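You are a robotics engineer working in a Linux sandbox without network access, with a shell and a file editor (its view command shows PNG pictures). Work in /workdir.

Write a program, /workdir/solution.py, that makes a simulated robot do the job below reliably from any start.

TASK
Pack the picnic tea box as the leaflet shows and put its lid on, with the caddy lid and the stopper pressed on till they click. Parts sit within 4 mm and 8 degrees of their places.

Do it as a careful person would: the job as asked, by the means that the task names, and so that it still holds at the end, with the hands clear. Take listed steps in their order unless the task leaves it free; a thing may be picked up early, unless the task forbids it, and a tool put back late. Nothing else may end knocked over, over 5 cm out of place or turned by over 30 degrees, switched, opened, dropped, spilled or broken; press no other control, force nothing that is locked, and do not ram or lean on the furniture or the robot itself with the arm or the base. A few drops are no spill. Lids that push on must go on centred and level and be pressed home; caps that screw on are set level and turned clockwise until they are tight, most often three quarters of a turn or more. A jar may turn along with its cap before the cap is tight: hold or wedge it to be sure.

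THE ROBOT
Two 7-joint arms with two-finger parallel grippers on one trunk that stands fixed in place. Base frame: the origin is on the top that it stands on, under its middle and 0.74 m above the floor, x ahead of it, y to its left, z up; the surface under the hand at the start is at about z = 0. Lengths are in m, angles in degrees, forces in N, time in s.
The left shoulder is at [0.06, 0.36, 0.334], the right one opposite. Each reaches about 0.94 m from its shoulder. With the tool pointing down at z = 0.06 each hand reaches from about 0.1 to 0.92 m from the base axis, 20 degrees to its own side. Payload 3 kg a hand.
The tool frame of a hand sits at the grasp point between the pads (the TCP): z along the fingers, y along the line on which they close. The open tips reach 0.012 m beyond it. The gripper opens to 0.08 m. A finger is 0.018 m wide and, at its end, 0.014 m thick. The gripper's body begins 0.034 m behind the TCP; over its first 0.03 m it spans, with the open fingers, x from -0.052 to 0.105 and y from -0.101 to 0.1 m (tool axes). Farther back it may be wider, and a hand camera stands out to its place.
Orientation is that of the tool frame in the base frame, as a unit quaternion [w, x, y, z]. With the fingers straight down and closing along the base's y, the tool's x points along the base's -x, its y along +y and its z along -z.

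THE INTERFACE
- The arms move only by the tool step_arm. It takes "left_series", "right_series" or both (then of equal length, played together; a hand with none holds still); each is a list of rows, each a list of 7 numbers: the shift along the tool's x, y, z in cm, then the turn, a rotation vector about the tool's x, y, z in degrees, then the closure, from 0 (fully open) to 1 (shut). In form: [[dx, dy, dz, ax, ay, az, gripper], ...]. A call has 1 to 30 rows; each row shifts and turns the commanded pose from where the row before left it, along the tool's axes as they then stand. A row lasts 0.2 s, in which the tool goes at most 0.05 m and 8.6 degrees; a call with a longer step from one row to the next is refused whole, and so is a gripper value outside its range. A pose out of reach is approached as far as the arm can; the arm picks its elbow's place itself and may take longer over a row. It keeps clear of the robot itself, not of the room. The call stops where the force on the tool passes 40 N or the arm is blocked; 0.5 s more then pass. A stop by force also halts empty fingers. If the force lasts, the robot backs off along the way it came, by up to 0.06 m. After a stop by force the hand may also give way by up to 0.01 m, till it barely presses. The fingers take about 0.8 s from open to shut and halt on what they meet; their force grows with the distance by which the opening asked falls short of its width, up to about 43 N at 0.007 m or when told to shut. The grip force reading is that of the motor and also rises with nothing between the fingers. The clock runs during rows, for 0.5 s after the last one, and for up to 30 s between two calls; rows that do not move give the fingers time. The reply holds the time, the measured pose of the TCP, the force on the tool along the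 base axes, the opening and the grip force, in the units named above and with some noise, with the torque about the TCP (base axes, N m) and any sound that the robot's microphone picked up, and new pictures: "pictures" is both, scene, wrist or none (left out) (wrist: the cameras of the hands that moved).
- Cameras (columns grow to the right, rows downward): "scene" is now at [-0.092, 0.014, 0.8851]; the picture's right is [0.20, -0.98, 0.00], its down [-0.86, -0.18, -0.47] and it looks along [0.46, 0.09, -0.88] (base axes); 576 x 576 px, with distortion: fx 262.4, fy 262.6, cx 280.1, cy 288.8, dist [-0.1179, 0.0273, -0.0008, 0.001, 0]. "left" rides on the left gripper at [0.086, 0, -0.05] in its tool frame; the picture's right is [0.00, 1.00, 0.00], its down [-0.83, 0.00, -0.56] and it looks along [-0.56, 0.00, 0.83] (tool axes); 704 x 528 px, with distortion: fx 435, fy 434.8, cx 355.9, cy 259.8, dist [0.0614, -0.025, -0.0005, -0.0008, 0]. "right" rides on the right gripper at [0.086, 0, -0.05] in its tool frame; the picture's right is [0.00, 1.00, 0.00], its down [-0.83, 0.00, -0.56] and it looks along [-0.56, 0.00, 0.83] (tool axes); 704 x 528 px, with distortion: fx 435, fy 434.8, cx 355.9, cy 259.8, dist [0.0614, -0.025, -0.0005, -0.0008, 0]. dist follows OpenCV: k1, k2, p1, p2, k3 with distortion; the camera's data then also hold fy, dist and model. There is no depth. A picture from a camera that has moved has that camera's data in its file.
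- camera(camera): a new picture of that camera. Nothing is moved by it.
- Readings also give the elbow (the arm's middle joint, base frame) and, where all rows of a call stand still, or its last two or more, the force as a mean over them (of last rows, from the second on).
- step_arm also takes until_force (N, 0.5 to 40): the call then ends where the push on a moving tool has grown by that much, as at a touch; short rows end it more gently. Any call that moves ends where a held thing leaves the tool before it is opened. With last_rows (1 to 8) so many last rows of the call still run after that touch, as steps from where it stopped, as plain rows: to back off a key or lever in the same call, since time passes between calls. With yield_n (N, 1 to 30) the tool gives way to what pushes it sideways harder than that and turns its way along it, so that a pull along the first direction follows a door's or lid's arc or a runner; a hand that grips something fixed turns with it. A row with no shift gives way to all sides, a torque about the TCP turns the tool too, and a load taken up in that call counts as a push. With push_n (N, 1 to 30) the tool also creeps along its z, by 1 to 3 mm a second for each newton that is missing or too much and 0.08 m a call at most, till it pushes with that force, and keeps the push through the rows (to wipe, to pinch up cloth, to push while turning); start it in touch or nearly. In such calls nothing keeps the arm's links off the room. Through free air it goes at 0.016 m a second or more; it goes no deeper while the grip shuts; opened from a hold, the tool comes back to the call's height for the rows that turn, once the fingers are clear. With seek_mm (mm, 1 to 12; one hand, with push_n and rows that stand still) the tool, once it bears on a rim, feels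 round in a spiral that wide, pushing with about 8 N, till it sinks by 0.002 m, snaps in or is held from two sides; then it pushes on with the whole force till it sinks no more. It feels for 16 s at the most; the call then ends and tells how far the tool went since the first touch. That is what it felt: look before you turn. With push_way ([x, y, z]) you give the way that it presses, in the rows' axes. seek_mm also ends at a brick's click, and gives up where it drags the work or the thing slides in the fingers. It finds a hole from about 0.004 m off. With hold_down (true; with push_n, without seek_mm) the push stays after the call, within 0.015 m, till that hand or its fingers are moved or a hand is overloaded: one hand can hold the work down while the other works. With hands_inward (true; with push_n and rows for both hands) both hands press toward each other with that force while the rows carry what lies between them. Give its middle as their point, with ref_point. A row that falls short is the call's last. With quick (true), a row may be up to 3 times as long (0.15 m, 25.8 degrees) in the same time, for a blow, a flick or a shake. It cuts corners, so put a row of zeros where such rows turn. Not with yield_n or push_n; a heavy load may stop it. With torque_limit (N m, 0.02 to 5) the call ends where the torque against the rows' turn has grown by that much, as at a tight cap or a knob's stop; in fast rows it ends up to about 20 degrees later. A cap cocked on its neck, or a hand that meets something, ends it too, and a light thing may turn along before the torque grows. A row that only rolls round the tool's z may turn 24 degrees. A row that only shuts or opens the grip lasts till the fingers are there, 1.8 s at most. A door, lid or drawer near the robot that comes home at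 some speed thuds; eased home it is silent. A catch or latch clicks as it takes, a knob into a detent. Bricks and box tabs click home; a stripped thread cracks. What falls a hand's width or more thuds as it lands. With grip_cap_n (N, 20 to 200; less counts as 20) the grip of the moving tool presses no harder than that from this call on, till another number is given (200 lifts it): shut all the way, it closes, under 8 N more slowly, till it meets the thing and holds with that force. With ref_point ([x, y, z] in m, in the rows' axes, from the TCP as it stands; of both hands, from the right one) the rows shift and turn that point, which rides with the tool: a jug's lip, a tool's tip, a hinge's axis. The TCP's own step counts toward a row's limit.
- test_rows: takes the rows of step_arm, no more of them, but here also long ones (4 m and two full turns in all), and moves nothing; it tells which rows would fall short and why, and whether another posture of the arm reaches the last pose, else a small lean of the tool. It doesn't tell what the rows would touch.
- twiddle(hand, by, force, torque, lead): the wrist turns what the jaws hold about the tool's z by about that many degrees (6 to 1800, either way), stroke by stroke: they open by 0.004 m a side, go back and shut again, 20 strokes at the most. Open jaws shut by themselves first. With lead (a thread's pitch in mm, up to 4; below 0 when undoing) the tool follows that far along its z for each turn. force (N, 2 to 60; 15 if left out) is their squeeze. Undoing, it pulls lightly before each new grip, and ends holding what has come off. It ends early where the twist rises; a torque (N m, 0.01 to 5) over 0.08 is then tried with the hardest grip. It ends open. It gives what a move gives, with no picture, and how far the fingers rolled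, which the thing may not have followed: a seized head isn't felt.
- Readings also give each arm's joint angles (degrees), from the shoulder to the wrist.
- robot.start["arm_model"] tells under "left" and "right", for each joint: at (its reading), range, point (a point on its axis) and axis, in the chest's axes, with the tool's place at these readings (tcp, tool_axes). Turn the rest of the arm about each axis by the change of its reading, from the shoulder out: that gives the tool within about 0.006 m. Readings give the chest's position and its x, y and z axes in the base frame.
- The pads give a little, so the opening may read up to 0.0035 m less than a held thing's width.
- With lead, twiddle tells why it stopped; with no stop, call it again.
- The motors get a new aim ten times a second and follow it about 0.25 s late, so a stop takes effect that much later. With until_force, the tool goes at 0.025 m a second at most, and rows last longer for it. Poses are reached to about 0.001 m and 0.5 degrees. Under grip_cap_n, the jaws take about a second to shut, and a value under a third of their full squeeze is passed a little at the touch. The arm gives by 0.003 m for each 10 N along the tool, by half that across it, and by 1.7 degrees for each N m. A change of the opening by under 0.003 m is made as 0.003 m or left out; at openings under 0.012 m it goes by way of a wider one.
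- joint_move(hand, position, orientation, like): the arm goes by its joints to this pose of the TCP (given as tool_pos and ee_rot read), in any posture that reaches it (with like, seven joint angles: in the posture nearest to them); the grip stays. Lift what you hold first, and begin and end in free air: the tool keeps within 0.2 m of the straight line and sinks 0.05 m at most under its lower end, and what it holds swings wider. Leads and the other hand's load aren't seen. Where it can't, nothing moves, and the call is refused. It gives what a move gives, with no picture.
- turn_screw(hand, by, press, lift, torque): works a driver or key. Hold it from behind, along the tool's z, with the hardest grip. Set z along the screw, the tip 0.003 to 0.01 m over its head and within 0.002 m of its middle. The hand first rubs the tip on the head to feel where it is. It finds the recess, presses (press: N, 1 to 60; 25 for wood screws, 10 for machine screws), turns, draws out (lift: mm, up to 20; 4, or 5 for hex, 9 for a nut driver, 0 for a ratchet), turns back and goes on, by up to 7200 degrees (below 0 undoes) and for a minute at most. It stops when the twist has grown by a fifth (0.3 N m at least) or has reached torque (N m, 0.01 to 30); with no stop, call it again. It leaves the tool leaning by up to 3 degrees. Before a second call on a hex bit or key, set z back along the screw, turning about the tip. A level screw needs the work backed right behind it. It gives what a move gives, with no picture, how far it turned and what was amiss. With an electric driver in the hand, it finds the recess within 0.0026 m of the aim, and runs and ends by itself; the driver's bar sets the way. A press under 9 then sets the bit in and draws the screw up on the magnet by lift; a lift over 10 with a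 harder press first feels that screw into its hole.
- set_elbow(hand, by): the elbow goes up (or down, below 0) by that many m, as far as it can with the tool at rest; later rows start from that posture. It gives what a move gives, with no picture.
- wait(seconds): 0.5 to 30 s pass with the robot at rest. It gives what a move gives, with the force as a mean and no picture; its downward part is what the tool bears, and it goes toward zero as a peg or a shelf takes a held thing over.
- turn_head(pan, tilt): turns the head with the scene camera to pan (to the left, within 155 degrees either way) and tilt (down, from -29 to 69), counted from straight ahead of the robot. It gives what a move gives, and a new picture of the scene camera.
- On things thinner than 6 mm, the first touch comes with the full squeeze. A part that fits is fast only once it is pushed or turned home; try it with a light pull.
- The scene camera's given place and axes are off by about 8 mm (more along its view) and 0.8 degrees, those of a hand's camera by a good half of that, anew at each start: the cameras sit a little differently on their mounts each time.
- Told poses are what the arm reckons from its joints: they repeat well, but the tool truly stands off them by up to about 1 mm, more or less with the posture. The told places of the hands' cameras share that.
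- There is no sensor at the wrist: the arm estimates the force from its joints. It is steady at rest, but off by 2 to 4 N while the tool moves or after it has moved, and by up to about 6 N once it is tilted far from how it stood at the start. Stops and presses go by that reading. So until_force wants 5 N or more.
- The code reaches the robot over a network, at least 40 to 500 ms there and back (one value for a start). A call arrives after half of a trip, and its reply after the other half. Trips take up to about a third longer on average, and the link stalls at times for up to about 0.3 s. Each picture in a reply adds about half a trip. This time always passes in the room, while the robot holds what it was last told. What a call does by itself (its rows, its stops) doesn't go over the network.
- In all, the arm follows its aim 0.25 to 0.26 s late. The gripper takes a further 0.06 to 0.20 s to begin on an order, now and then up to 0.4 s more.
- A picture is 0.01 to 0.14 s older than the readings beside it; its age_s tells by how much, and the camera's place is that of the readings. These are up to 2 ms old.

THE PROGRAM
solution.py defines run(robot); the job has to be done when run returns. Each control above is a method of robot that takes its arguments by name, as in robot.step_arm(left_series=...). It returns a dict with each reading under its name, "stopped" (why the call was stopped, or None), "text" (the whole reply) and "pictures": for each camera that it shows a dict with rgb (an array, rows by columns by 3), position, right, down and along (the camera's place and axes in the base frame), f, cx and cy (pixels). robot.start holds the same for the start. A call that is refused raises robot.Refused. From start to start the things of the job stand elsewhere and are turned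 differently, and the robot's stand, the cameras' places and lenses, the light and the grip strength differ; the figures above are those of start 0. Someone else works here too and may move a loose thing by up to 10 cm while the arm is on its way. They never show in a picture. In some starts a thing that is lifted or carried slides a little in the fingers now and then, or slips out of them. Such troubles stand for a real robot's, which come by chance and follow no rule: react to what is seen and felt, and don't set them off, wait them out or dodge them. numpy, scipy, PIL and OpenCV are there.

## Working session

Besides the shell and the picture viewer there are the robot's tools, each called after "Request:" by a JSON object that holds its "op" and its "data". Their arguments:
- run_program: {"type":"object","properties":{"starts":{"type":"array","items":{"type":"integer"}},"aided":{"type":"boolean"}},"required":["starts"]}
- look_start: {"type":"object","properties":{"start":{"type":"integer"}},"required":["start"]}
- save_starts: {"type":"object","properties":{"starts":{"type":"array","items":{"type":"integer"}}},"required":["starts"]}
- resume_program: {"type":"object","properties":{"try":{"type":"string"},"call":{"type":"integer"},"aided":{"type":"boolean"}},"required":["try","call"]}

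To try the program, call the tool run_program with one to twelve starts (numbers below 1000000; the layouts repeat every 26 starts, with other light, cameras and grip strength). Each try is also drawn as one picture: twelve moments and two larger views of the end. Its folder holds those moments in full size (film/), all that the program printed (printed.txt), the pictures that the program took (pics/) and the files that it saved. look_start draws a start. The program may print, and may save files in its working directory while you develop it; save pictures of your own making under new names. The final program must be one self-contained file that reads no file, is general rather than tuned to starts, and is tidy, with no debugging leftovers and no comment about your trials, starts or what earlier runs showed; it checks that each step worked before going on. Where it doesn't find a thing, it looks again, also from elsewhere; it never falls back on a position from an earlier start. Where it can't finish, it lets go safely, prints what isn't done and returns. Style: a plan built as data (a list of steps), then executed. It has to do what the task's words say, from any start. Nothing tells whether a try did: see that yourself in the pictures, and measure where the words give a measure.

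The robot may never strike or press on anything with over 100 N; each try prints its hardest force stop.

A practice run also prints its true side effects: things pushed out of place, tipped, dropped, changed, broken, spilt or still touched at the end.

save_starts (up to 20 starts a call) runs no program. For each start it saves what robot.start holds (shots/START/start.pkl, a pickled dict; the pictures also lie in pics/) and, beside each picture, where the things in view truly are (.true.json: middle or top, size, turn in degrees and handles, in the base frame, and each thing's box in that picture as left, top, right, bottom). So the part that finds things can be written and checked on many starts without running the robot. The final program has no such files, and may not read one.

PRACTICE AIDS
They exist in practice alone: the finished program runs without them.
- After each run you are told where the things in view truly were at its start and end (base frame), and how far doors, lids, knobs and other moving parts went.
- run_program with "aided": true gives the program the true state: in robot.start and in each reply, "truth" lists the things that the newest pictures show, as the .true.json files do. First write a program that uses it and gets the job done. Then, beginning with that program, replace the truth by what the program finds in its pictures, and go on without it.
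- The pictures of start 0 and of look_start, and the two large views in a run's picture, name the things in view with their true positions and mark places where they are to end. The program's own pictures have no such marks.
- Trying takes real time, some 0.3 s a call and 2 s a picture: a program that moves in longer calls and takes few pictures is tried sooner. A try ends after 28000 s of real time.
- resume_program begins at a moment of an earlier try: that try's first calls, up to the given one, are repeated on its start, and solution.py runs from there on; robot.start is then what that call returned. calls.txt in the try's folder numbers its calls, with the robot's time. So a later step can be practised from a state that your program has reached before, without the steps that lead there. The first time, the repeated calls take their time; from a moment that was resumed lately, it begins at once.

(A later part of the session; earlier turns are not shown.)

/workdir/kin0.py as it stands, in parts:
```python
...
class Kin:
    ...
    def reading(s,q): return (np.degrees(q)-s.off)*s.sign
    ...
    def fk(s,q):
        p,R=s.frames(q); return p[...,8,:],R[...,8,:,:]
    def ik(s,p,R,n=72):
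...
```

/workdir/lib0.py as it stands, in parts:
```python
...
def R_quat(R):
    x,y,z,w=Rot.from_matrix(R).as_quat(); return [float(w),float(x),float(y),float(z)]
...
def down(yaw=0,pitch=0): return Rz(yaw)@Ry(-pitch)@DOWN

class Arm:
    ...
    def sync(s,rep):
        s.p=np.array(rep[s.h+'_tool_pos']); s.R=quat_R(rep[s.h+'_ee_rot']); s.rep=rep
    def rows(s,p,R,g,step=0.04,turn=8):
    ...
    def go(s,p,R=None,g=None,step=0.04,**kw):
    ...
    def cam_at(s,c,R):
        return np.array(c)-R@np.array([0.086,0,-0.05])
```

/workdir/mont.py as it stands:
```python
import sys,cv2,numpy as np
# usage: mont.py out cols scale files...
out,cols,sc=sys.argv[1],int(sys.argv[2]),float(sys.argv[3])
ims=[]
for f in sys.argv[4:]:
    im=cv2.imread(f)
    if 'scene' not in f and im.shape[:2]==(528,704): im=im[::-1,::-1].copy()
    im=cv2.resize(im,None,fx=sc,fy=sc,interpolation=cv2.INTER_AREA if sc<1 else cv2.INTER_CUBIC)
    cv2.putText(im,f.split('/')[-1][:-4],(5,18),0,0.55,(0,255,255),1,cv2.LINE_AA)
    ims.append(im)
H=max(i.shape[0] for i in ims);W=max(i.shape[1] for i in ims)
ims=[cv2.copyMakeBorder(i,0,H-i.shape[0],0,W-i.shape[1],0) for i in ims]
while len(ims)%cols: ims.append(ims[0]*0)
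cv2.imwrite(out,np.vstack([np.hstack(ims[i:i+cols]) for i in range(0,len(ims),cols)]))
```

View /workdir/tmp/a.png

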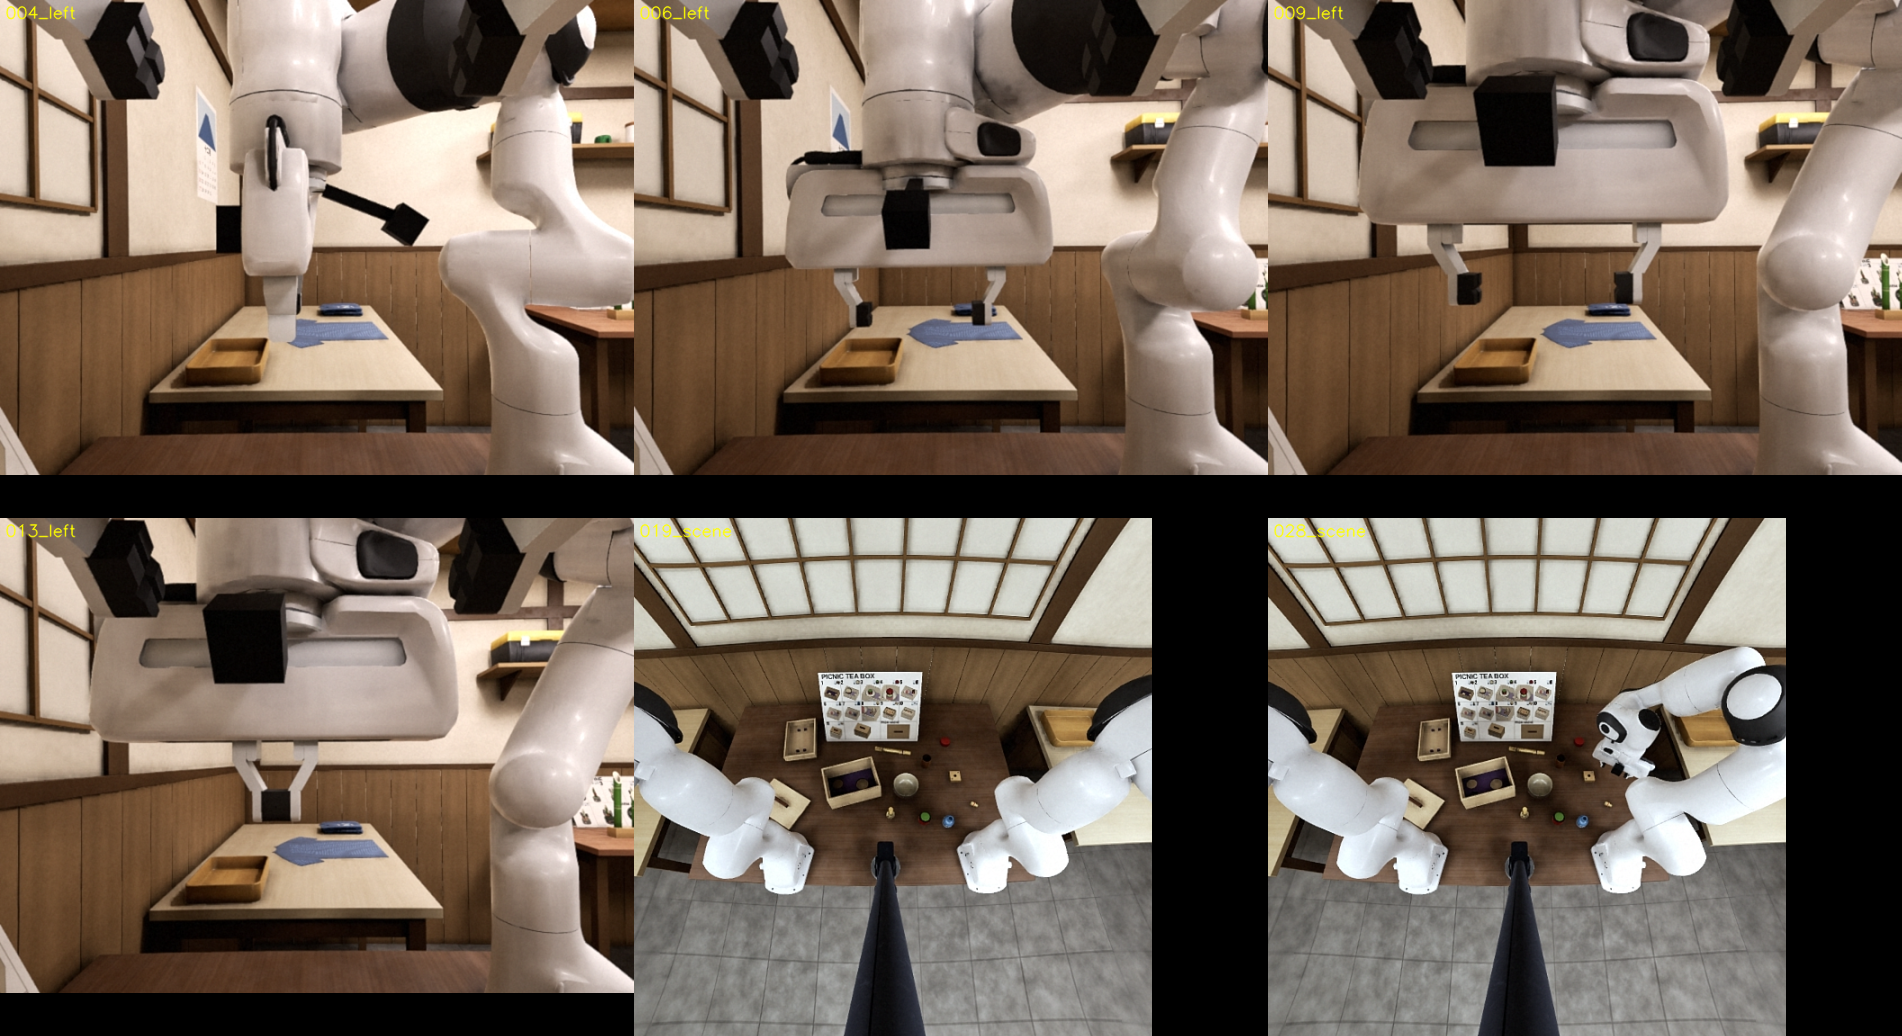

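View /workdir/runs/005_start0/film.png

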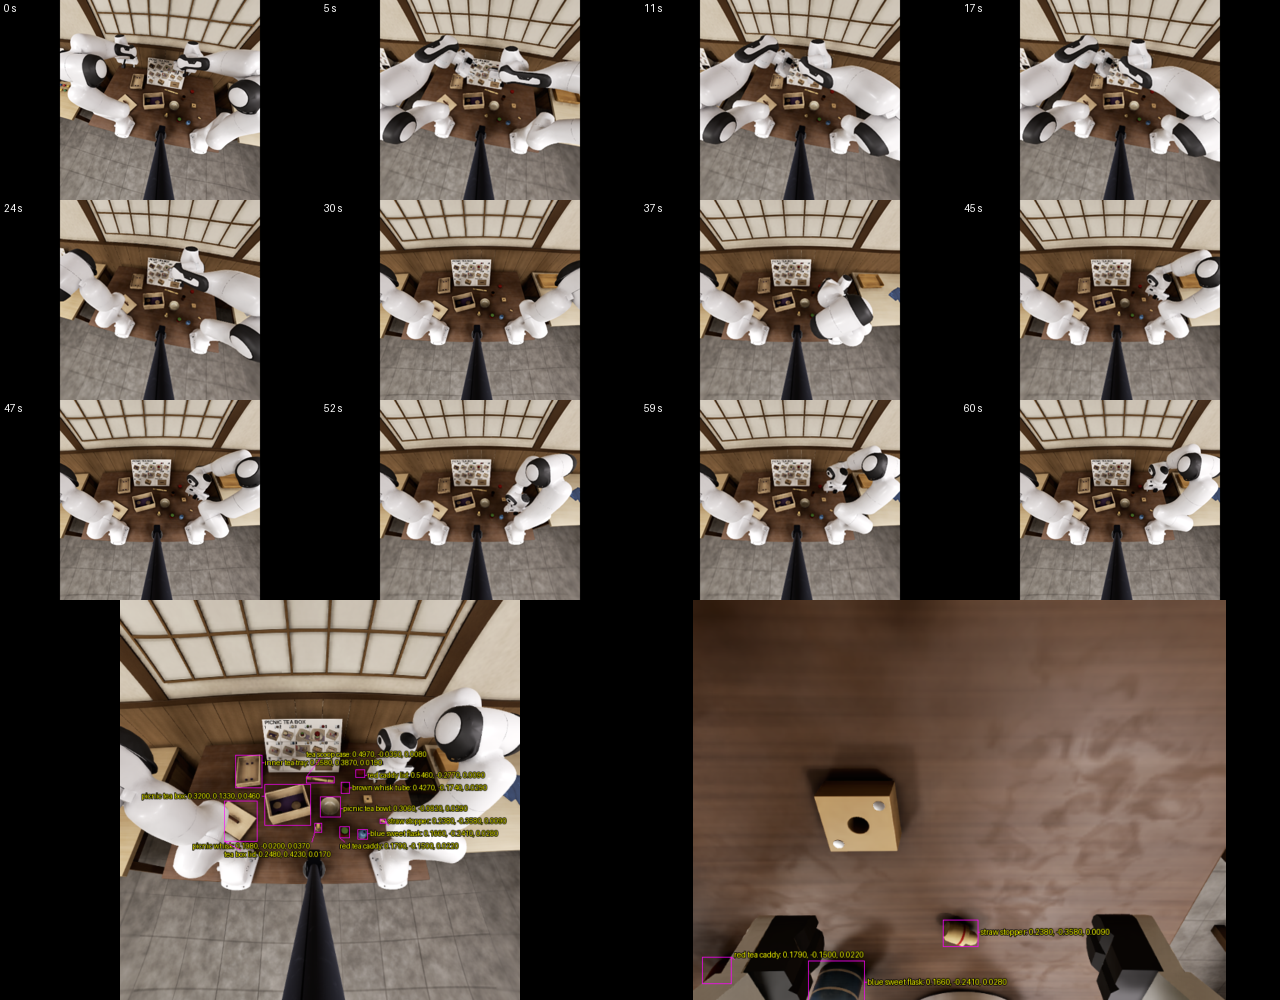

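```bash
cd /workdir; cat > ex4.py <<'EOF'
import time,pickle
def run(robot):
    np.set_printoptions(precision=4,suppress=True,linewidth=200)
    L=Arm(robot,'left'); A=Arm(robot,'right')
    T={t['name']:t for t in robot.start['truth']}
    def both(pl,Rl,pr,Rr,**kw):
        a=L.rows(pl,Rl,0,0.045); b=A.rows(pr,Rr,0,0.045); n=max(len(a),len(b))+1
        a+=[[0]*7]*(n-len(a)); b+=[[0]*7]*(n-len(b))
        rep=robot.step_arm(left_series=a,right_series=b,**kw); L.sync(rep); A.sync(rep)
        for t in rep.get('truth',[]): T[t['name']]=t
        print(L.p-pl,A.p-pr,rep['left_joint angles'],rep['right_joint angles'],rep['time'])
        return rep
    R=down(0,-34)
    if A.p[0]<0.3: A.go([0.4,-0.7,0.4],down(-30))
    both(L.cam_at([0.33,0.42,0.5],R),R,A.cam_at([0.33,-0.25,0.5],R),R,pictures='wrist')
    both(L.cam_at([0.33,0.08,0.5],R),R,A.cam_at([0.33,-0.58,0.5],R),R,pictures='wrist')
    c=np.array(T['tea box leaflet']['centre'])
    n=np.array([-0.81,0,0.585]); R2=down(0,20)
    both(L.cam_at(c+0.33*n,R2),R2,[0.25,-0.8,0.42],down(-60),pictures='none')
    robot.camera(camera='left')
    both([0.5,0.4,0.42],down(0),[0.15,-0.82,0.42],down(-70),pictures='none')
    both([0.15,0.82,0.42],down(70),[0.15,-0.82,0.42],down(-70),pictures='none')
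    rep=robot.turn_head(pan=-5,tilt=62)
    for t in rep.get('truth',[]): T[t['name']]=t
    json.dump(T,open('truth.json','w'))
EOF
cat lib0.py kin0.py ex4.py > solution.py
```

```text
(no output)
```

Request:
{"op": "run_program", "data": {"starts": [0,1,2,3], "aided": true}}

```text
start 0: the program ran to its end; ended at 18 s after 7 calls; force stops 0; side effects: none; picture: runs/006_start0/film.png
truly, at the start (base frame, m): picnic tea box middle [0.32, 0.133, 0.046], turned 106.0 degrees; picnic tea bowl middle [0.306, -0.082, 0.029], turned 32.0 degrees; red tea caddy middle [0.179, -0.15, 0.022], turned 147.0 degrees; brown whisk tube middle [0.427, -0.174, 0.029], turned 147.0 degrees; picnic whisk middle [0.198, -0.02, 0.037], turned 169.0 degrees; blue sweet flask middle [0.166, -0.241, 0.028], turned -4.0 degrees; inner tea tray middle [0.558, 0.387, 0.019], turned 8.0 degrees; tea scoop case middle [0.497, -0.035, 0.008], turned 80.0 degrees; tea box lid middle [0.248, 0.423, 0.017], turned 60.0 degrees; red caddy lid middle [0.546, -0.277, 0.009], turned -68.0 degrees; straw stopper middle [0.238, -0.358, 0.009], turned -152.0 degrees; tea box leaflet middle [0.65, 0.059, 0.133], turned -90.0 degrees
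truly, at the end (base frame, m): picnic tea box middle [0.32, 0.133, 0.046], turned 106.0 degrees; picnic tea bowl middle [0.306, -0.082, 0.029], turned 32.0 degrees; red tea caddy middle [0.179, -0.15, 0.022], turned 147.0 degrees; brown whisk tube middle [0.427, -0.174, 0.029], turned 147.0 degrees; picnic whisk middle [0.198, -0.02, 0.037], turned 169.0 degrees; blue sweet flask middle [0.166, -0.241, 0.028], turned -4.0 degrees; inner tea tray middle [0.558, 0.387, 0.019], turned 8.0 degrees; tea scoop case middle [0.497, -0.035, 0.008], turned 80.0 degrees; tea box lid middle [0.248, 0.423, 0.017], turned 60.0 degrees; red caddy lid middle [0.546, -0.277, 0.009], turned -68.0 degrees; straw stopper middle [0.238, -0.358, 0.009], turned -152.0 degrees
[-0.0001  0.0002  0.0001] [-0.0004 -0.0001  0.0001] [-7.6, -20.2, -0.1, 126.4, -4.5, 107.5, -7.8] [53.8, -23.6, -34.3, 125.6, 1.0, 105.1, 25.6] 2.2
[ 0.0006 -0.0002 -0.001 ] [0.0014 0.0006 0.001 ] [7.5, -7.4, 23.6, 113.7, 19.8, 102.9, 29.4] [44.7, -26.6, -59.8, 116.8, -28.0, 112.4, -8.0] 5.6
[0.0009 0.0009 0.0003] [-0.0002  0.     -0.0006] [3.6, -12.1, 33.6, 138.9, -9.6, 35.7, 44.6] [15.2, -44.0, -62.5, 119.0, -38.0, 86.1, 24.4] 9.2
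[-0.0019  0.0002 -0.0008] [ 0.0006  0.0002 -0.0002] [-3.6, -21.6, -1.5, 128.4, -0.3, 73.1, -4.9] [4.1, -48.9, -61.1, 120.3, -41.1, 88.9, 24.8] 12.6
[-0.0009 -0.0013  0.0011] [-0.0004  0.0001  0.0004] [-37.5, -21.4, -36.1, 123.3, -13.0, 74.5, 2.0] [4.0, -48.5, -61.0, 120.2, -41.2, 89.1, 24.7] 16.4

start 1: the program ran to its end; ended at 20 s after 7 calls; force stops 0; side effects: none; picture: runs/006_start1/film.png
truly, at the start (base frame, m): picnic tea box middle [0.365, -0.058, 0.046], turned -95.0 degrees; picnic tea bowl middle [0.197, -0.183, 0.029], turned -77.0 degrees; red tea caddy middle [0.29, -0.611, 0.022], turned 149.0 degrees; brown whisk tube middle [0.344, -0.345, 0.029], turned 96.0 degrees; picnic whisk middle [0.485, -0.031, 0.037], turned 177.0 degrees; blue sweet flask middle [0.34, -0.266, 0.028], turned 137.0 degrees; inner tea tray middle [0.417, 0.194, 0.019], turned 35.0 degrees; tea scoop case middle [0.513, -0.441, 0.008], turned -77.0 degrees; tea box lid middle [0.13, 0.177, 0.017], turned 24.0 degrees; red caddy lid middle [0.356, -0.431, 0.009], turned -2.0 degrees; straw stopper middle [0.526, -0.227, 0.009], turned -41.0 degrees; tea box leaflet middle [0.678, -0.177, 0.133], turned -92.0 degrees
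truly, at the end (base frame, m): picnic tea box middle [0.365, -0.058, 0.046], turned -95.0 degrees; picnic tea bowl middle [0.197, -0.183, 0.029], turned -77.0 degrees; red tea caddy middle [0.29, -0.611, 0.022], turned 149.0 degrees; brown whisk tube middle [0.344, -0.345, 0.029], turned 96.0 degrees; picnic whisk middle [0.485, -0.031, 0.037], turned 177.0 degrees; blue sweet flask middle [0.34, -0.266, 0.028], turned 137.0 degrees; inner tea tray middle [0.417, 0.194, 0.019], turned 35.0 degrees; tea scoop case middle [0.513, -0.441, 0.008], turned -77.0 degrees; tea box lid middle [0.13, 0.177, 0.017], turned 24.0 degrees; red caddy lid middle [0.356, -0.431, 0.009], turned -2.0 degrees; straw stopper middle [0.526, -0.227, 0.009], turned -41.0 degrees
[-0.0002  0.0001  0.    ] [ 0.0005  0.0001 -0.0001] [8.2, -21.0, -13.9, 126.4, -6.9, 107.9, -3.5] [4.9, -18.8, 7.9, 125.0, 9.4, 106.8, 11.8] 3.1
[-0.0005  0.0003 -0.0017] [ 0.0001 -0.0004 -0.0009] [22.6, -6.9, 9.5, 114.1, 18.5, 102.3, 30.8] [-10.0, -12.5, -15.1, 119.0, -16.8, 104.2, -23.4] 6.5
[-0.     -0.0002  0.    ] [ 0.0003 -0.0003 -0.0004] [42.7, 22.2, 12.3, 95.8, -26.3, 53.1, 67.7] [-28.7, -17.7, -33.7, 121.3, -10.1, 74.0, 1.5] 10.0
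[ 0.0005  0.     -0.0009] [0.0001 0.0003 0.0002] [15.5, -22.4, -17.9, 128.0, -6.9, 73.4, 1.0] [-35.2, -21.5, -38.0, 123.0, -13.5, 74.9, 2.3] 14.6
[-0.0003  0.0006  0.0005] [ 0.      0.0003 -0.0002] [-18.1, -28.4, -51.0, 122.3, -22.3, 77.6, 9.5] [-35.3, -21.6, -37.9, 123.2, -13.7, 74.6, 2.7] 18.4

start 2: the program ran to its end; ended at 15 s after 7 calls; force stops 0; side effects: none; picture: runs/006_start2/film.png
truly, at the start (base frame, m): picnic tea box middle [0.349, 0.092, 0.046], turned -89.0 degrees; picnic tea bowl middle [0.08, 0.14, 0.029], turned 176.0 degrees; red tea caddy middle [0.474, -0.209, 0.022], turned 102.0 degrees; brown whisk tube middle [0.219, 0.151, 0.029], turned 123.0 degrees; picnic whisk middle [0.525, -0.124, 0.037], turned 94.0 degrees; blue sweet flask middle [0.225, -0.061, 0.028], turned 171.0 degrees; inner tea tray middle [0.595, 0.483, 0.019], turned 26.0 degrees; tea scoop case middle [0.386, -0.119, 0.008], turned 108.0 degrees; tea box lid middle [0.261, 0.388, 0.017], turned -8.0 degrees; red caddy lid middle [0.336, -0.318, 0.009], turned 10.0 degrees; straw stopper middle [0.496, 0.086, 0.009], turned -156.0 degrees; tea box leaflet middle [0.638, 0.122, 0.133], turned -91.0 degrees
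truly, at the end (base frame, m): picnic tea box middle [0.349, 0.092, 0.046], turned -89.0 degrees; picnic tea bowl middle [0.08, 0.14, 0.029], turned 176.0 degrees; red tea caddy middle [0.474, -0.209, 0.022], turned 102.0 degrees; brown whisk tube middle [0.219, 0.151, 0.029], turned 123.0 degrees; picnic whisk middle [0.525, -0.124, 0.037], turned 94.0 degrees; blue sweet flask middle [0.225, -0.061, 0.028], turned 171.0 degrees; inner tea tray middle [0.595, 0.483, 0.019], turned 26.0 degrees; tea scoop case middle [0.386, -0.119, 0.008], turned 108.0 degrees; tea box lid middle [0.261, 0.388, 0.017], turned -8.0 degrees; red caddy lid middle [0.336, -0.318, 0.009], turned 10.0 degrees; straw stopper middle [0.496, 0.086, 0.009], turned -156.0 degrees
[ 0.0001 -0.0002  0.0001] [-0.0005  0.0001  0.    ] [-3.8, -20.3, -3.4, 126.5, -5.0, 107.5, -6.5] [16.1, -18.9, -1.9, 125.3, 7.8, 106.2, 14.6] 2.4
[-0.0017 -0.0005 -0.0004] [ 0.0008 -0.0003 -0.0008] [11.7, -7.3, 19.8, 113.9, 19.6, 103.0, 29.5] [0.3, -12.9, -24.4, 118.6, -18.1, 105.1, -21.5] 5.1
[0.0003 0.0002 0.0005] [ 0.001  -0.0009 -0.0006] [5.9, -20.3, 26.5, 147.6, -3.5, 33.7, 35.1] [-17.3, -20.2, -43.3, 120.8, -14.2, 75.2, 4.8] 7.8
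[-0.0007  0.0008 -0.0009] [-0.0001  0.0001 -0.0001] [-1.4, -21.6, -3.4, 128.4, -1.2, 72.9, -4.4] [-23.3, -26.0, -47.4, 122.8, -19.3, 76.2, 7.1] 10.1
[-0.002  -0.0022  0.0002] [ 0.0001  0.0002 -0.0002] [-35.6, -22.0, -37.7, 123.5, -13.9, 74.8, 2.8] [-23.3, -26.0, -47.4, 122.8, -19.3, 76.2, 7.2] 13.5

start 3: the program ran to its end; ended at 19 s after 7 calls; force stops 0; side effects: none; picture: runs/006_start3/film.png
truly, at the start (base frame, m): picnic tea box middle [0.228, -0.071, 0.046], turned 171.0 degrees; picnic tea bowl middle [0.42, -0.262, 0.029], turned -66.0 degrees; red tea caddy middle [0.481, -0.547, 0.022], turned 57.0 degrees; brown whisk tube middle [0.23, -0.282, 0.029], turned 53.0 degrees; picnic whisk middle [0.497, -0.049, 0.037], turned 173.0 degrees; blue sweet flask middle [0.232, -0.187, 0.028], turned 82.0 degrees; inner tea tray middle [0.531, 0.171, 0.019], turned 173.0 degrees; tea scoop case middle [0.256, -0.44, 0.008], turned 179.0 degrees; tea box lid middle [0.182, 0.207, 0.017], turned -170.0 degrees; straw stopper middle [0.504, -0.144, 0.009], turned -46.0 degrees; tea box leaflet middle [0.659, -0.161, 0.133], turned -89.0 degrees
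truly, at the end (base frame, m): picnic tea box middle [0.228, -0.071, 0.046], turned 171.0 degrees; picnic tea bowl middle [0.42, -0.262, 0.029], turned -66.0 degrees; red tea caddy middle [0.481, -0.547, 0.022], turned 57.0 degrees; brown whisk tube middle [0.23, -0.282, 0.029], turned 53.0 degrees; picnic whisk middle [0.497, -0.049, 0.037], turned 173.0 degrees; blue sweet flask middle [0.232, -0.187, 0.028], turned 82.0 degrees; inner tea tray middle [0.531, 0.171, 0.019], turned 173.0 degrees; tea scoop case middle [0.256, -0.44, 0.008], turned 179.0 degrees; tea box lid middle [0.182, 0.207, 0.017], turned -170.0 degrees; straw stopper middle [0.504, -0.144, 0.009], turned -46.0 degrees
[-0.0001 -0.0006  0.0002] [-0.0002  0.0001  0.0001] [3.1, -20.7, -9.4, 126.5, -6.1, 107.6, -4.6] [9.0, -18.6, 4.3, 125.0, 8.8, 106.8, 12.9] 3.0
[-0.0002  0.0004  0.    ] [ 0.0006  0.     -0.0006] [17.9, -7.1, 13.7, 113.9, 19.1, 102.6, 30.3] [-6.2, -12.5, -18.6, 118.8, -17.2, 104.6, -23.2] 6.0
[-0.0005  0.     -0.0009] [-0.001   0.0001  0.0001] [34.7, 18.6, 21.0, 102.1, -29.0, 51.8, 70.4] [-25.4, -18.6, -36.5, 121.3, -11.5, 74.4, 3.0] 9.2
[-0.0012 -0.0005  0.0037] [ 0.0004  0.0004 -0.0003] [10.0, -22.3, -13.0, 127.9, -5.3, 73.8, -0.6] [-32.1, -22.7, -40.6, 123.3, -15.0, 74.7, 3.5] 13.4
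[-0.0013 -0.0014  0.0022] [ 0.0003  0.0005 -0.0004] [-23.0, -26.4, -47.3, 122.6, -20.0, 76.9, 7.9] [-32.1, -22.7, -40.6, 123.3, -15.0, 74.7, 3.5] 17.1
```

```bash
cd /workdir; ls -l --time-style=full-iso runs/; d=$(ls -d runs/* | tail -1); ls $d $d/pics/*.png; python3 mont.py tmp/a.png 3 0.9 $(ls $d/pics/*.png | tail -6)
```

```text
total 28
drwxr-xr-x 4 agent agent 4096 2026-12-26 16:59:59.623228632 +0000 003_start0
drwxr-xr-x 4 agent agent 4096 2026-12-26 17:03:57.499217950 +0000 004_start0
drwxr-xr-x 4 agent agent 4096 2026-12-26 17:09:38.255202647 +0000 005_start0
drwxr-xr-x 4 agent agent 4096 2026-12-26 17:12:01.475196215 +0000 006_start0
drwxr-xr-x 4 agent agent 4096 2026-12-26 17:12:01.027196235 +0000 006_start1
drwxr-xr-x 4 agent agent 4096 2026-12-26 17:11:58.831196334 +0000 006_start2
drwxr-xr-x 4 agent agent 4096 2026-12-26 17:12:03.783196111 +0000 006_start3
runs/006_start3/pics/000_left.png
runs/006_start3/pics/000_right.png
runs/006_start3/pics/000_scene.png
runs/006_start3/pics/001_left.png
runs/006_start3/pics/001_right.png
runs/006_start3/pics/002_left.png
runs/006_start3/pics/002_right.png
runs/006_start3/pics/005_left.png
runs/006_start3/pics/009_scene.png

runs/006_start3:
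calls.txt
film
film.png
pics
printed.txt
solution.py
truth.json
```

View /workdir/tmp/a.png

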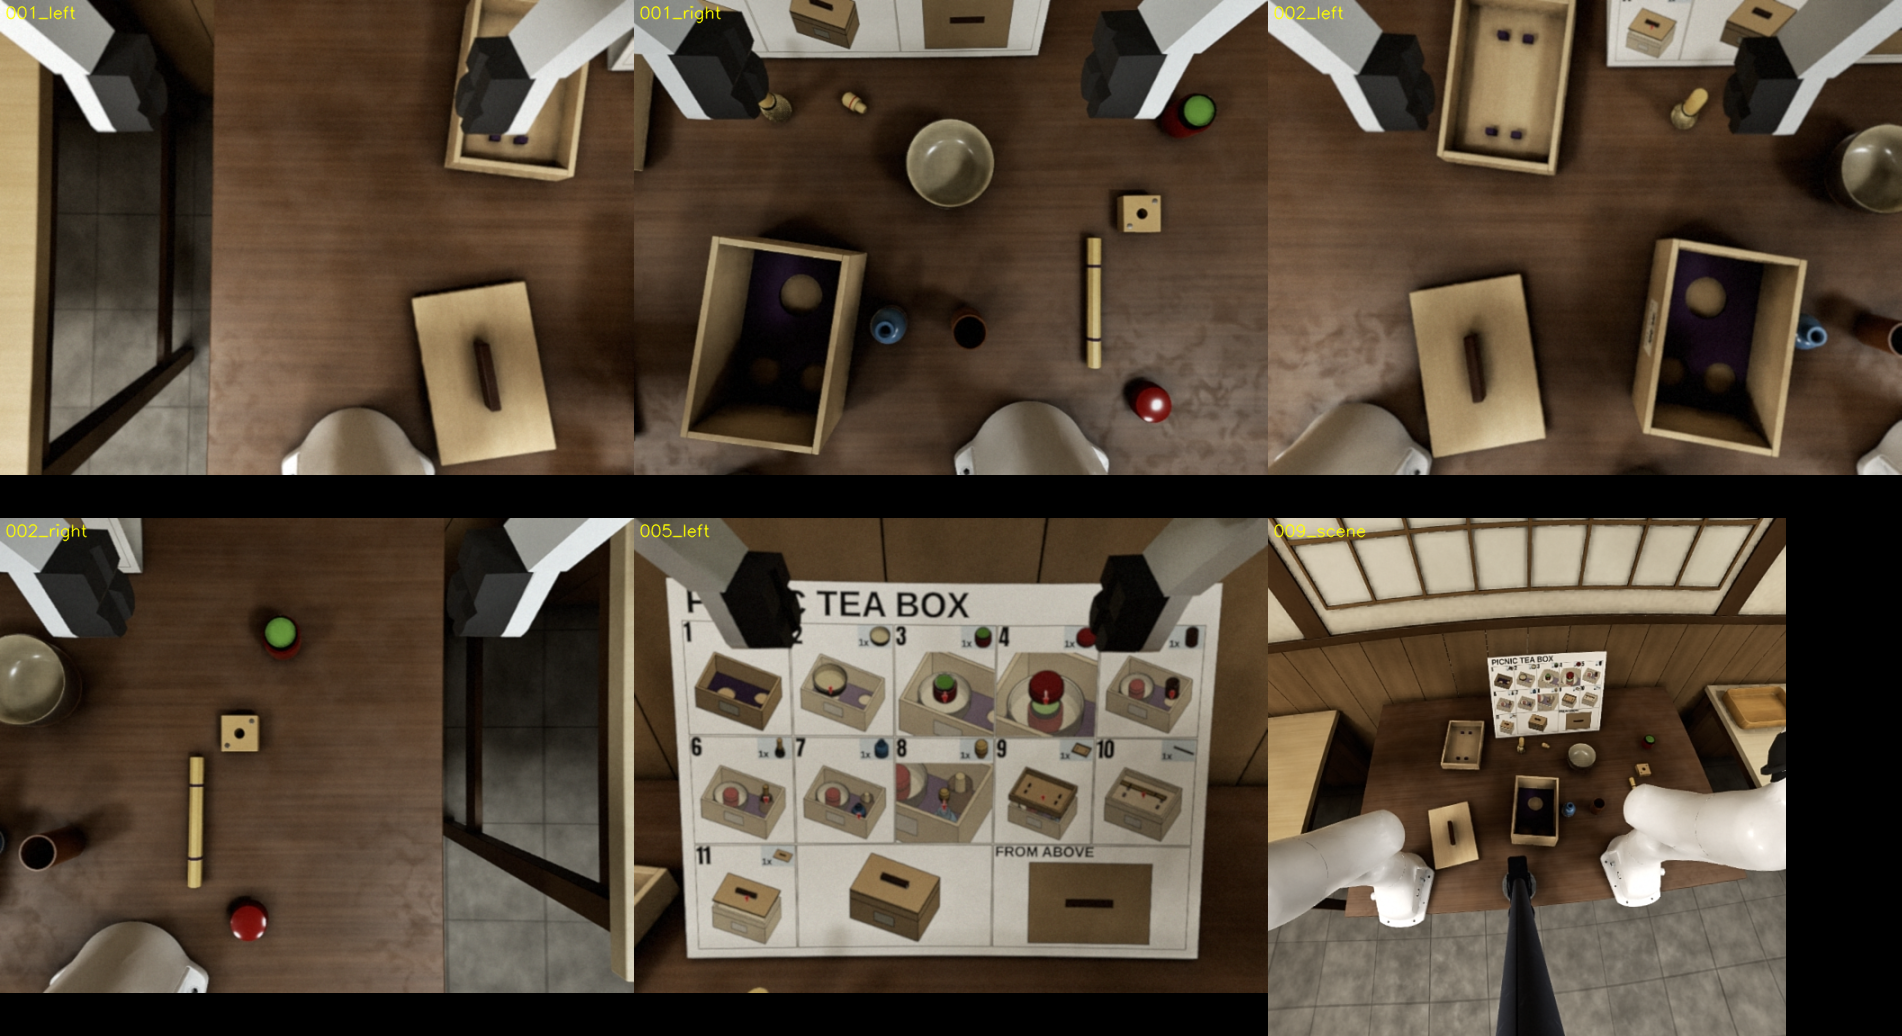

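```bash
cd /workdir; cat > ex5.py <<'EOF'
import time,pickle
def run(robot):
    np.set_printoptions(precision=4,suppress=True,linewidth=200)
    log=open('log.txt','w')
    def P(*a): print(*a,file=log,flush=True)
    L=Arm(robot,'left'); A=Arm(robot,'right')
    K={'left':Kin('left'),'right':Kin('right')}
    def jm(arm,q):
        k=K[arm.h]; p,R=k.fk(q)
        try: rep=robot.joint_move(hand=arm.h,position=[float(v) for v in p],orientation=R_quat(R),like=[float(v) for v in k.reading(q)])
        except robot.Refused as e:
            P('REFUSED',np.round(k.reading(q)),p,e); return False
        arm.sync(rep); P('jm',np.round(k.reading(q),1),rep[arm.h+'_joint angles'],arm.p-p,rep['time'],rep['stopped']); return True
    def best(arm,p,R):
        k=K[arm.h]; Q=k.ik(np.array(p),R,3000)
        m=3*np.minimum(np.minimum(Q-k.lo,k.hi-Q).min(1),0.15)-0.3*abs(Q[:,2])-0.3*abs(Q[:,4])
        return Q[m.argmax()]
    def pic(arm,tag):
        robot.wait(seconds=0.5)
        rep=robot.camera(camera=arm.h); pickle.dump({k:v for k,v in rep.items() if k!='truth'},open(f'pic_{tag}.pkl','wb'))
        P('pic',tag,rep.get(arm.h+'_tool_pos'),list(rep.keys()) if tag=='r0' else '')
    def look(arm,c,d,yaw,pitch,tag):
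        R=down(yaw,pitch); al=R@np.array([-0.5626,0,0.8267]); p=arm.cam_at(np.array(c)-d*al,R)
        try: q=best(arm,p,R); qh=best(arm,[p[0],p[1],max(p[2],0.2)],R)
        except ValueError: P('no ik',tag); return
        if not jm(arm,qh): return
        if p[2]<0.2: arm.go(p,R)
        pic(arm,tag)
        if p[2]<0.2: arm.go([p[0],p[1],0.2],R)
    park=[-60,-10,0,120,0,70,-60]
    jm(L,K['left'].q(park))
    for yaw in (100,10,-80,-150):
        q=best(A,[0.32,0.133,0.22],down(yaw)); jm(A,q)
        if yaw==100:
            for i in range(4): r=robot.wait(seconds=0.5); P('settle',np.array(r['right_tool_pos'])-[0.32,0.133,0.22],r['right_ee_rot'])
        pic(A,f'r{yaw}')
    look(A,[0.32,0.133,0.03],0.27,16,-34,'rbox')
    A.go([0.40,0.0,0.25],down(0),step=0.05)
    for i in range(4): r=robot.wait(seconds=0.5); P('settle',np.array(r['right_tool_pos'])-[0.40,0,0.25],r['right_ee_rot'],r['right_ft_force'])
    A.sync(r)
    look(A,[0.306,-0.082,0.029],0.17,170,32,'bowl_side')
    look(A,[0.306,-0.082,0.029],0.17,0,-30,'bowl_top')
    look(A,[0.427,-0.174,0.029],0.14,0,32,'tube_side')
    look(A,[0.546,-0.277,0.009],0.12,0,25,'red_side')
    look(A,[0.497,-0.035,0.008],0.16,0,0,'case')
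    jm(A,K['right'].q([-10,-10,0,120,0,70,-10]))
    jm(A,K['right'].q([-140,10,0,100,0,70,-80]))
    for yaw in (100,10,-80):
        q=best(L,[0.36,0.133,0.24],down(yaw)); jm(L,q); pic(L,f'l{yaw}')
    look(L,[0.198,-0.02,0.037],0.15,-80,25,'whisk_side')
    look(L,[0.179,-0.15,0.022],0.14,-100,25,'caddy_side')
    look(L,[0.166,-0.241,0.028],0.14,-130,22,'flask_side')
    look(L,[0.238,-0.358,0.009],0.11,-70,5,'stopper')
    look(L,[0.345,-0.31,0.015],0.12,-70,15,'block')
    jm(L,K['left'].q([20,-10,0,120,0,70,20]))
    look(L,[0.558,0.387,0.019],0.24,8,-25,'tray_top')
    look(L,[0.558,0.387,0.019],0.2,-82,30,'tray_side')
    look(L,[0.248,0.423,0.017],0.2,170,20,'lid_side')
    look(L,[0.248,0.423,0.017],0.25,0,-30,'lid_top')
    # path of a joint move
    jm(L,best(L,[0.42,0.55,0.2],down(0)))
    qa=best(L,[0.40,0.55,0.03],down(0)); qb=best(L,[0.66,0.58,0.03],down(0))
    P('pred',K['left'].fk(np.linspace(qa,qb,7))[0])
    jm(L,qa); jm(L,qb); P(L.rep['text'])
    print('x\n'*1)
EOF
sed -i 's/^        print(s.h,.go.*$//' lib0.py; cat lib0.py kin0.py ex5.py > solution.py
```

```text
(no output)
```

Request:
{"op": "run_program", "data": {"starts": [0], "aided": true}}

```text
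start 0: the program ran to its end; ended at 205 s after 106 calls; force stops 0; side effects: none; picture: runs/007_start0/film.png
truly, at the start (base frame, m): picnic tea box middle [0.32, 0.133, 0.046], turned 106.0 degrees; picnic tea bowl middle [0.306, -0.082, 0.029], turned 32.0 degrees; red tea caddy middle [0.179, -0.15, 0.022], turned 147.0 degrees; brown whisk tube middle [0.427, -0.174, 0.029], turned 147.0 degrees; picnic whisk middle [0.198, -0.02, 0.037], turned 169.0 degrees; blue sweet flask middle [0.166, -0.241, 0.028], turned -4.0 degrees; inner tea tray middle [0.558, 0.387, 0.019], turned 8.0 degrees; tea scoop case middle [0.497, -0.035, 0.008], turned 80.0 degrees; tea box lid middle [0.248, 0.423, 0.017], turned 60.0 degrees; red caddy lid middle [0.546, -0.277, 0.009], turned -68.0 degrees; straw stopper middle [0.238, -0.358, 0.009], turned -152.0 degrees; tea box leaflet middle [0.65, 0.059, 0.133], turned -90.0 degrees
truly, at the end (base frame, m): picnic tea box middle [0.32, 0.133, 0.046], turned 106.0 degrees; picnic tea bowl middle [0.306, -0.082, 0.029], turned 32.0 degrees; red tea caddy middle [0.179, -0.15, 0.022], turned 147.0 degrees; brown whisk tube middle [0.427, -0.174, 0.029], turned 147.0 degrees; picnic whisk middle [0.198, -0.02, 0.037], turned 169.0 degrees; blue sweet flask middle [0.166, -0.241, 0.028], turned -4.0 degrees; inner tea tray middle [0.558, 0.387, 0.019], turned 8.0 degrees; tea scoop case middle [0.497, -0.035, 0.008], turned 80.0 degrees; tea box lid middle [0.248, 0.423, 0.017], turned 60.0 degrees; red caddy lid middle [0.546, -0.277, 0.009], turned -68.0 degrees; straw stopper middle [0.238, -0.358, 0.009], turned -152.0 degrees
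x
```

```bash
cd /workdir; d=$(ls -d runs/* | tail -1); ls $d; cut -c1-200 $d/log.txt | grep -v '^pic' | head -70
```

```text
calls.txt
film
film.png
log.txt
pic_block.pkl
pic_bowl_side.pkl
pic_bowl_top.pkl
pic_caddy_side.pkl
pic_case.pkl
pic_flask_side.pkl
pic_l-80.pkl
pic_l10.pkl
pic_l100.pkl
pic_lid_side.pkl
pic_lid_top.pkl
pic_r-150.pkl
pic_r-80.pkl
pic_r10.pkl
pic_r100.pkl
pic_rbox.pkl
pic_red_side.pkl
pic_tray_side.pkl
pic_tray_top.pkl
pic_tube_side.pkl
pic_whisk_side.pkl
pics
printed.txt
solution.py
jm [-60. -10.  -0. 120.  -0.  70. -60.] [-57.0, -10.0, -2.7, 120.0, -0.5, 70.0, -59.4] [ 0.0014 -0.0006 -0.0003] 3.2 None
jm [ 62.4   9.6  -0.2 123.9   0.   46.5 -37.8] [64.0, 9.6, -1.8, 123.9, 0.2, 46.5, -38.1] [-0.0003  0.0001  0.0001] 5.9 None
settle [ 0.     -0.0002  0.0001] [0.001, 0.766, -0.643, 0.001]
settle [ 0.     -0.0002  0.0001] [0.001, 0.766, -0.643, 0.001]
settle [ 0.     -0.0002  0.0001] [0.001, 0.766, -0.643, 0.001]
settle [ 0.     -0.0002  0.0001] [0.001, 0.766, -0.643, 0.001]
jm [ 62.3   9.6  -0.1 123.9   0.   46.5  52.2] [64.0, 9.7, -1.8, 123.9, 0.0, 46.5, 52.4] [ 0.0002  0.0003 -0.0001] 17.1 None
jm [   0.4   21.3   64.1  122.9  -25.2   50.3 -200.4] [0.2, 21.8, 64.4, 122.7, -25.6, 50.5, -200.3] [ 0.0002  0.0005 -0.0004] 26.3 None
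jm [  61.9    9.6    0.3  123.9   -0.1   46.5 -147.8] [58.7, 9.6, 3.5, 123.9, -0.7, 46.5, -147.2] [-0.0001  0.0001  0.    ] 31.4 None
jm [52.7 30.7 -0.  92.2 19.6 85.8 30.2] [51.8, 30.4, 1.2, 92.6, 19.0, 85.3, 30.4] [-0.0006 -0.0001 -0.0001] 38.8 None
settle [-0.0004  0.0004  0.0008] [-0.004, 0.002, 1.0, -0.001] [1.1, 1.2, -2.1]
settle [-0.0004  0.0004  0.0008] [-0.004, 0.002, 1.0, -0.001] [0.9, 1.1, -2.0]
settle [-0.0004  0.0004  0.0008] [-0.004, 0.002, 1.0, -0.001] [1.1, 1.1, -1.8]
settle [-0.0004  0.0004  0.0008] [-0.004, 0.002, 1.0, -0.001] [1.0, 1.1, -2.1]
jm [  29.1    0.6    3.7  137.9   22.9   67.8 -150.8] [43.4, 0.7, -10.4, 137.7, 22.8, 68.0, -150.6] [-0.      0.0005  0.0004] 54.5 None
jm [ 35.9  -0.3   1.1 138.5  19.   67.7  25.7] [40.7, -0.3, -3.8, 138.6, 19.0, 67.7, 25.6] [ 0.0002 -0.0003 -0.0003] 65.1 None
jm [ 22.7 -18.1  -0.2 165.4 -77.6  12.1  96.7] [20.7, -18.2, 2.0, 165.6, -76.3, 11.5, 95.8] [-0.0004  0.0004  0.0003] 73.7 None
jm [  5.4  -1.9   0.3 152.8 -29.7   4.8  34.8] [7.5, -1.9, -1.9, 152.9, -30.6, 4.6, 35.5] [-0.0001  0.0002  0.    ] 84.6 None
jm [ 37.1   9.2  -0.2 128.    0.   42.8  36.9] [35.6, 9.2, 1.3, 128.0, -0.9, 42.8, 37.8] [-0.0001  0.0001 -0.0001] 93.1 None
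jm [-10. -10.   0. 120.   0.  70. -10.] [-8.8, -10.0, -1.2, 119.9, 0.0, 70.0, -10.0] [ 0.     -0.0003  0.0002] 101.0 None
jm [-140.   10.    0.  100.    0.   70.  -80.] [-136.5, 10.0, -3.8, 100.0, 0.7, 69.9, -80.6] [-0.0004  0.0001  0.0004] 105.8 None
jm [  83.   -31.6  -47.8  155.3  -29.9   51.2 -200.4] [82.0, -31.0, -46.7, 155.4, -29.2, 50.8, -200.6] [ 0.0001 -0.0002  0.0001] 111.7 None
jm [ 37.2 -22.3  -0.1 156.8  -0.   45.4  47.1] [35.4, -22.1, 1.9, 156.7, 1.0, 45.7, 46.1] [-0.0002  0.0002 -0.0003] 120.8 None
jm [ 37.2 -22.3  -0.  156.8  -0.   45.4 -42.9] [37.1, -22.2, 0.0, 156.8, -0.1, 45.6, -42.8] [ 0.0001  0.0004 -0.0003] 126.2 None
jm [ 75.5 -20.8   0.  172.9  32.8   3.5 -36.9] [75.9, -20.7, -0.7, 173.1, 31.5, 3.1, -35.9] [ 0.0002  0.0005 -0.0003] 130.6 None
jm [ 73.2   0.1   6.  147.3  44.1  12.4 -62.4] [66.9, 0.2, 12.2, 147.3, 43.9, 12.4, -62.2] [ 0.0004  0.0003 -0.0004] 140.2 None
jm [ 76.6  14.4   0.1 124.1  33.9  32.6 -80.7] [73.2, 14.4, 3.5, 124.3, 32.7, 32.1, -80.3] [ 0.0002  0.0003 -0.0001] 147.5 None
REFUSED [76. 43. -0. 75. -0. 57.  6.] [ 0.245  -0.3772  0.2   ] it found no way there; nothing moved
jm [66.8 33.5  0.1 95.1  1.3 36.5 -4. ] [68.3, 33.4, -1.6, 95.3, 2.8, 36.3, -5.0] [-0.0004  0.0001 -0.0003] 156.2 None
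jm [ 20. -10.  -0. 120.  -0.  70.  20.] [21.2, -10.2, -1.2, 120.4, -0.1, 69.5, 20.0] [-0.0001  0.0007 -0.0004] 164.3 None
jm [ -4.   18.2   0.1 111.8   1.8  75.    3.3] [-2.3, 18.3, -1.8, 111.7, 2.4, 75.1, 2.6] [-0.0004  0.0003 -0.0002] 166.4 None
jm [ -20.1    7.    -0.5  131.3   36.6   55.  -127.5] [-24.2, 7.0, 3.7, 131.5, 36.4, 54.6, -127.1] [-0.0001 -0.0002 -0.0003] 175.1 None
jm [  -8.   -28.8    0.1  166.2   -6.8   61.9 -193.7] [-6.8, -28.9, -1.3, 166.2, -7.5, 62.0, -193.3] [-0.0003 -0.      0.0001] 183.1 None
jm [-11.5 -26.2  -0.1 164.3  -6.1  71.4  -8.1] [-12.9, -26.2, 1.5, 164.4, -5.6, 71.3, -8.4] [-0.  0. -0.] 193.9 None
jm [-27.6 -11.4  -0.2 153.6  -0.1  37.8 -27.8] [-27.0, -11.2, -1.0, 153.4, -0.1, 37.9, -27.6] [ 0.0006  0.0007 -0.0001] 200.3 None
pred [[0.4    0.55   0.03  ]
 [0.4466 0.5628 0.0279]
 [0.4923 0.5725 0.0266]
 [0.5369 0.579  0.0262]
 [0.58   0.5824 0.0266]
 [0.6211 0.5827 0.0279]
 [0.66   0.58   0.03  ]]
jm [-29.2  17.9   0.  155.5  -0.    6.5 -29.2] [-27.9, 17.9, -0.8, 155.5, 2.2, 6.6, -30.7] [ 0.0001 -0.0001  0.0001] 202.3 None
jm [-20.2  41.9   0.  105.   -0.   33.  -20.1] [-19.1, 42.0, -1.1, 104.9, 1.3, 33.2, -20.8] [ 0.0003  0.0002 -0.0006] 204.9 None
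time: 204.9
left_tool_pos: [0.6603, 0.5802, 0.0294]
left_ee_rot: [-0.001, -0.002, 1.0, 0.0]
left_ft_force: [-1.0, -0.5, 0.6]
left_wrist_torque: [-0.08, -0.08, 0.02]
left_grip_width: 0.0799
left_grasp_force: 0.0
left_joint angles: [-19.1, 42.0, -1.1, 104.9, 1.3, 33.2, -20.8]
left_elbow: [0.3179, 0.4508, 0.5132]
right_tool_pos: [-0.4099, -0.754, 0.3702]
right_ee_rot: [-0.001, 0.5, 0.866, -0.001]
right_ft_force: [0.8, 0.2, -2.2]
right_wrist_torque: [0.0, 0.01, -0.19]
right_grip_width: 0.0799
right_grasp_force: 0.1
right_joint angles: [-136.2, 10.0, -4.1, 100.1, 0.8, 69.9, -80.6]
right_elbow: [-0.0419, -0.4503, 0.6311]
chest position: [-0.0001, -0.0, 0.3339]
chest axes: [[1.0, -0.0002, 0.0], [0.0002, 1.0, 0.0], [0.0, 0.0, 1.0]]
head pan, tilt: [11.6, 61.9]
```

```bash
cd /workdir; mkdir -p d7; python3 - <<'EOF'
import pickle,glob,cv2
for f in glob.glob('runs/007_start0/pic_*.pkl'):
    r=pickle.load(open(f,'rb')); tag=f.split('pic_')[1][:-4]
    p=list(r['pictures'].values())[0]
    cv2.imwrite(f'd7/{tag}.png',p['rgb'][...,::-1])
print({k:v for k,v in r.items() if k!='pictures'})
EOF
cd d7; python3 ../mont.py ../tmp/a.png 3 0.9 bowl_side.png bowl_top.png tube_side.png red_side.png case.png whisk_side.png caddy_side.png flask_side.png block.png;  python3 ../mont.py ../tmp/b.png 3 0.9 r100.png r10.png r-80.png rbox.png l10.png tray_top.png tray_side.png lid_side.png lid_top.png
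```

```text
{'stopped': None, 'text': 'taken', 'taken': ''}
```

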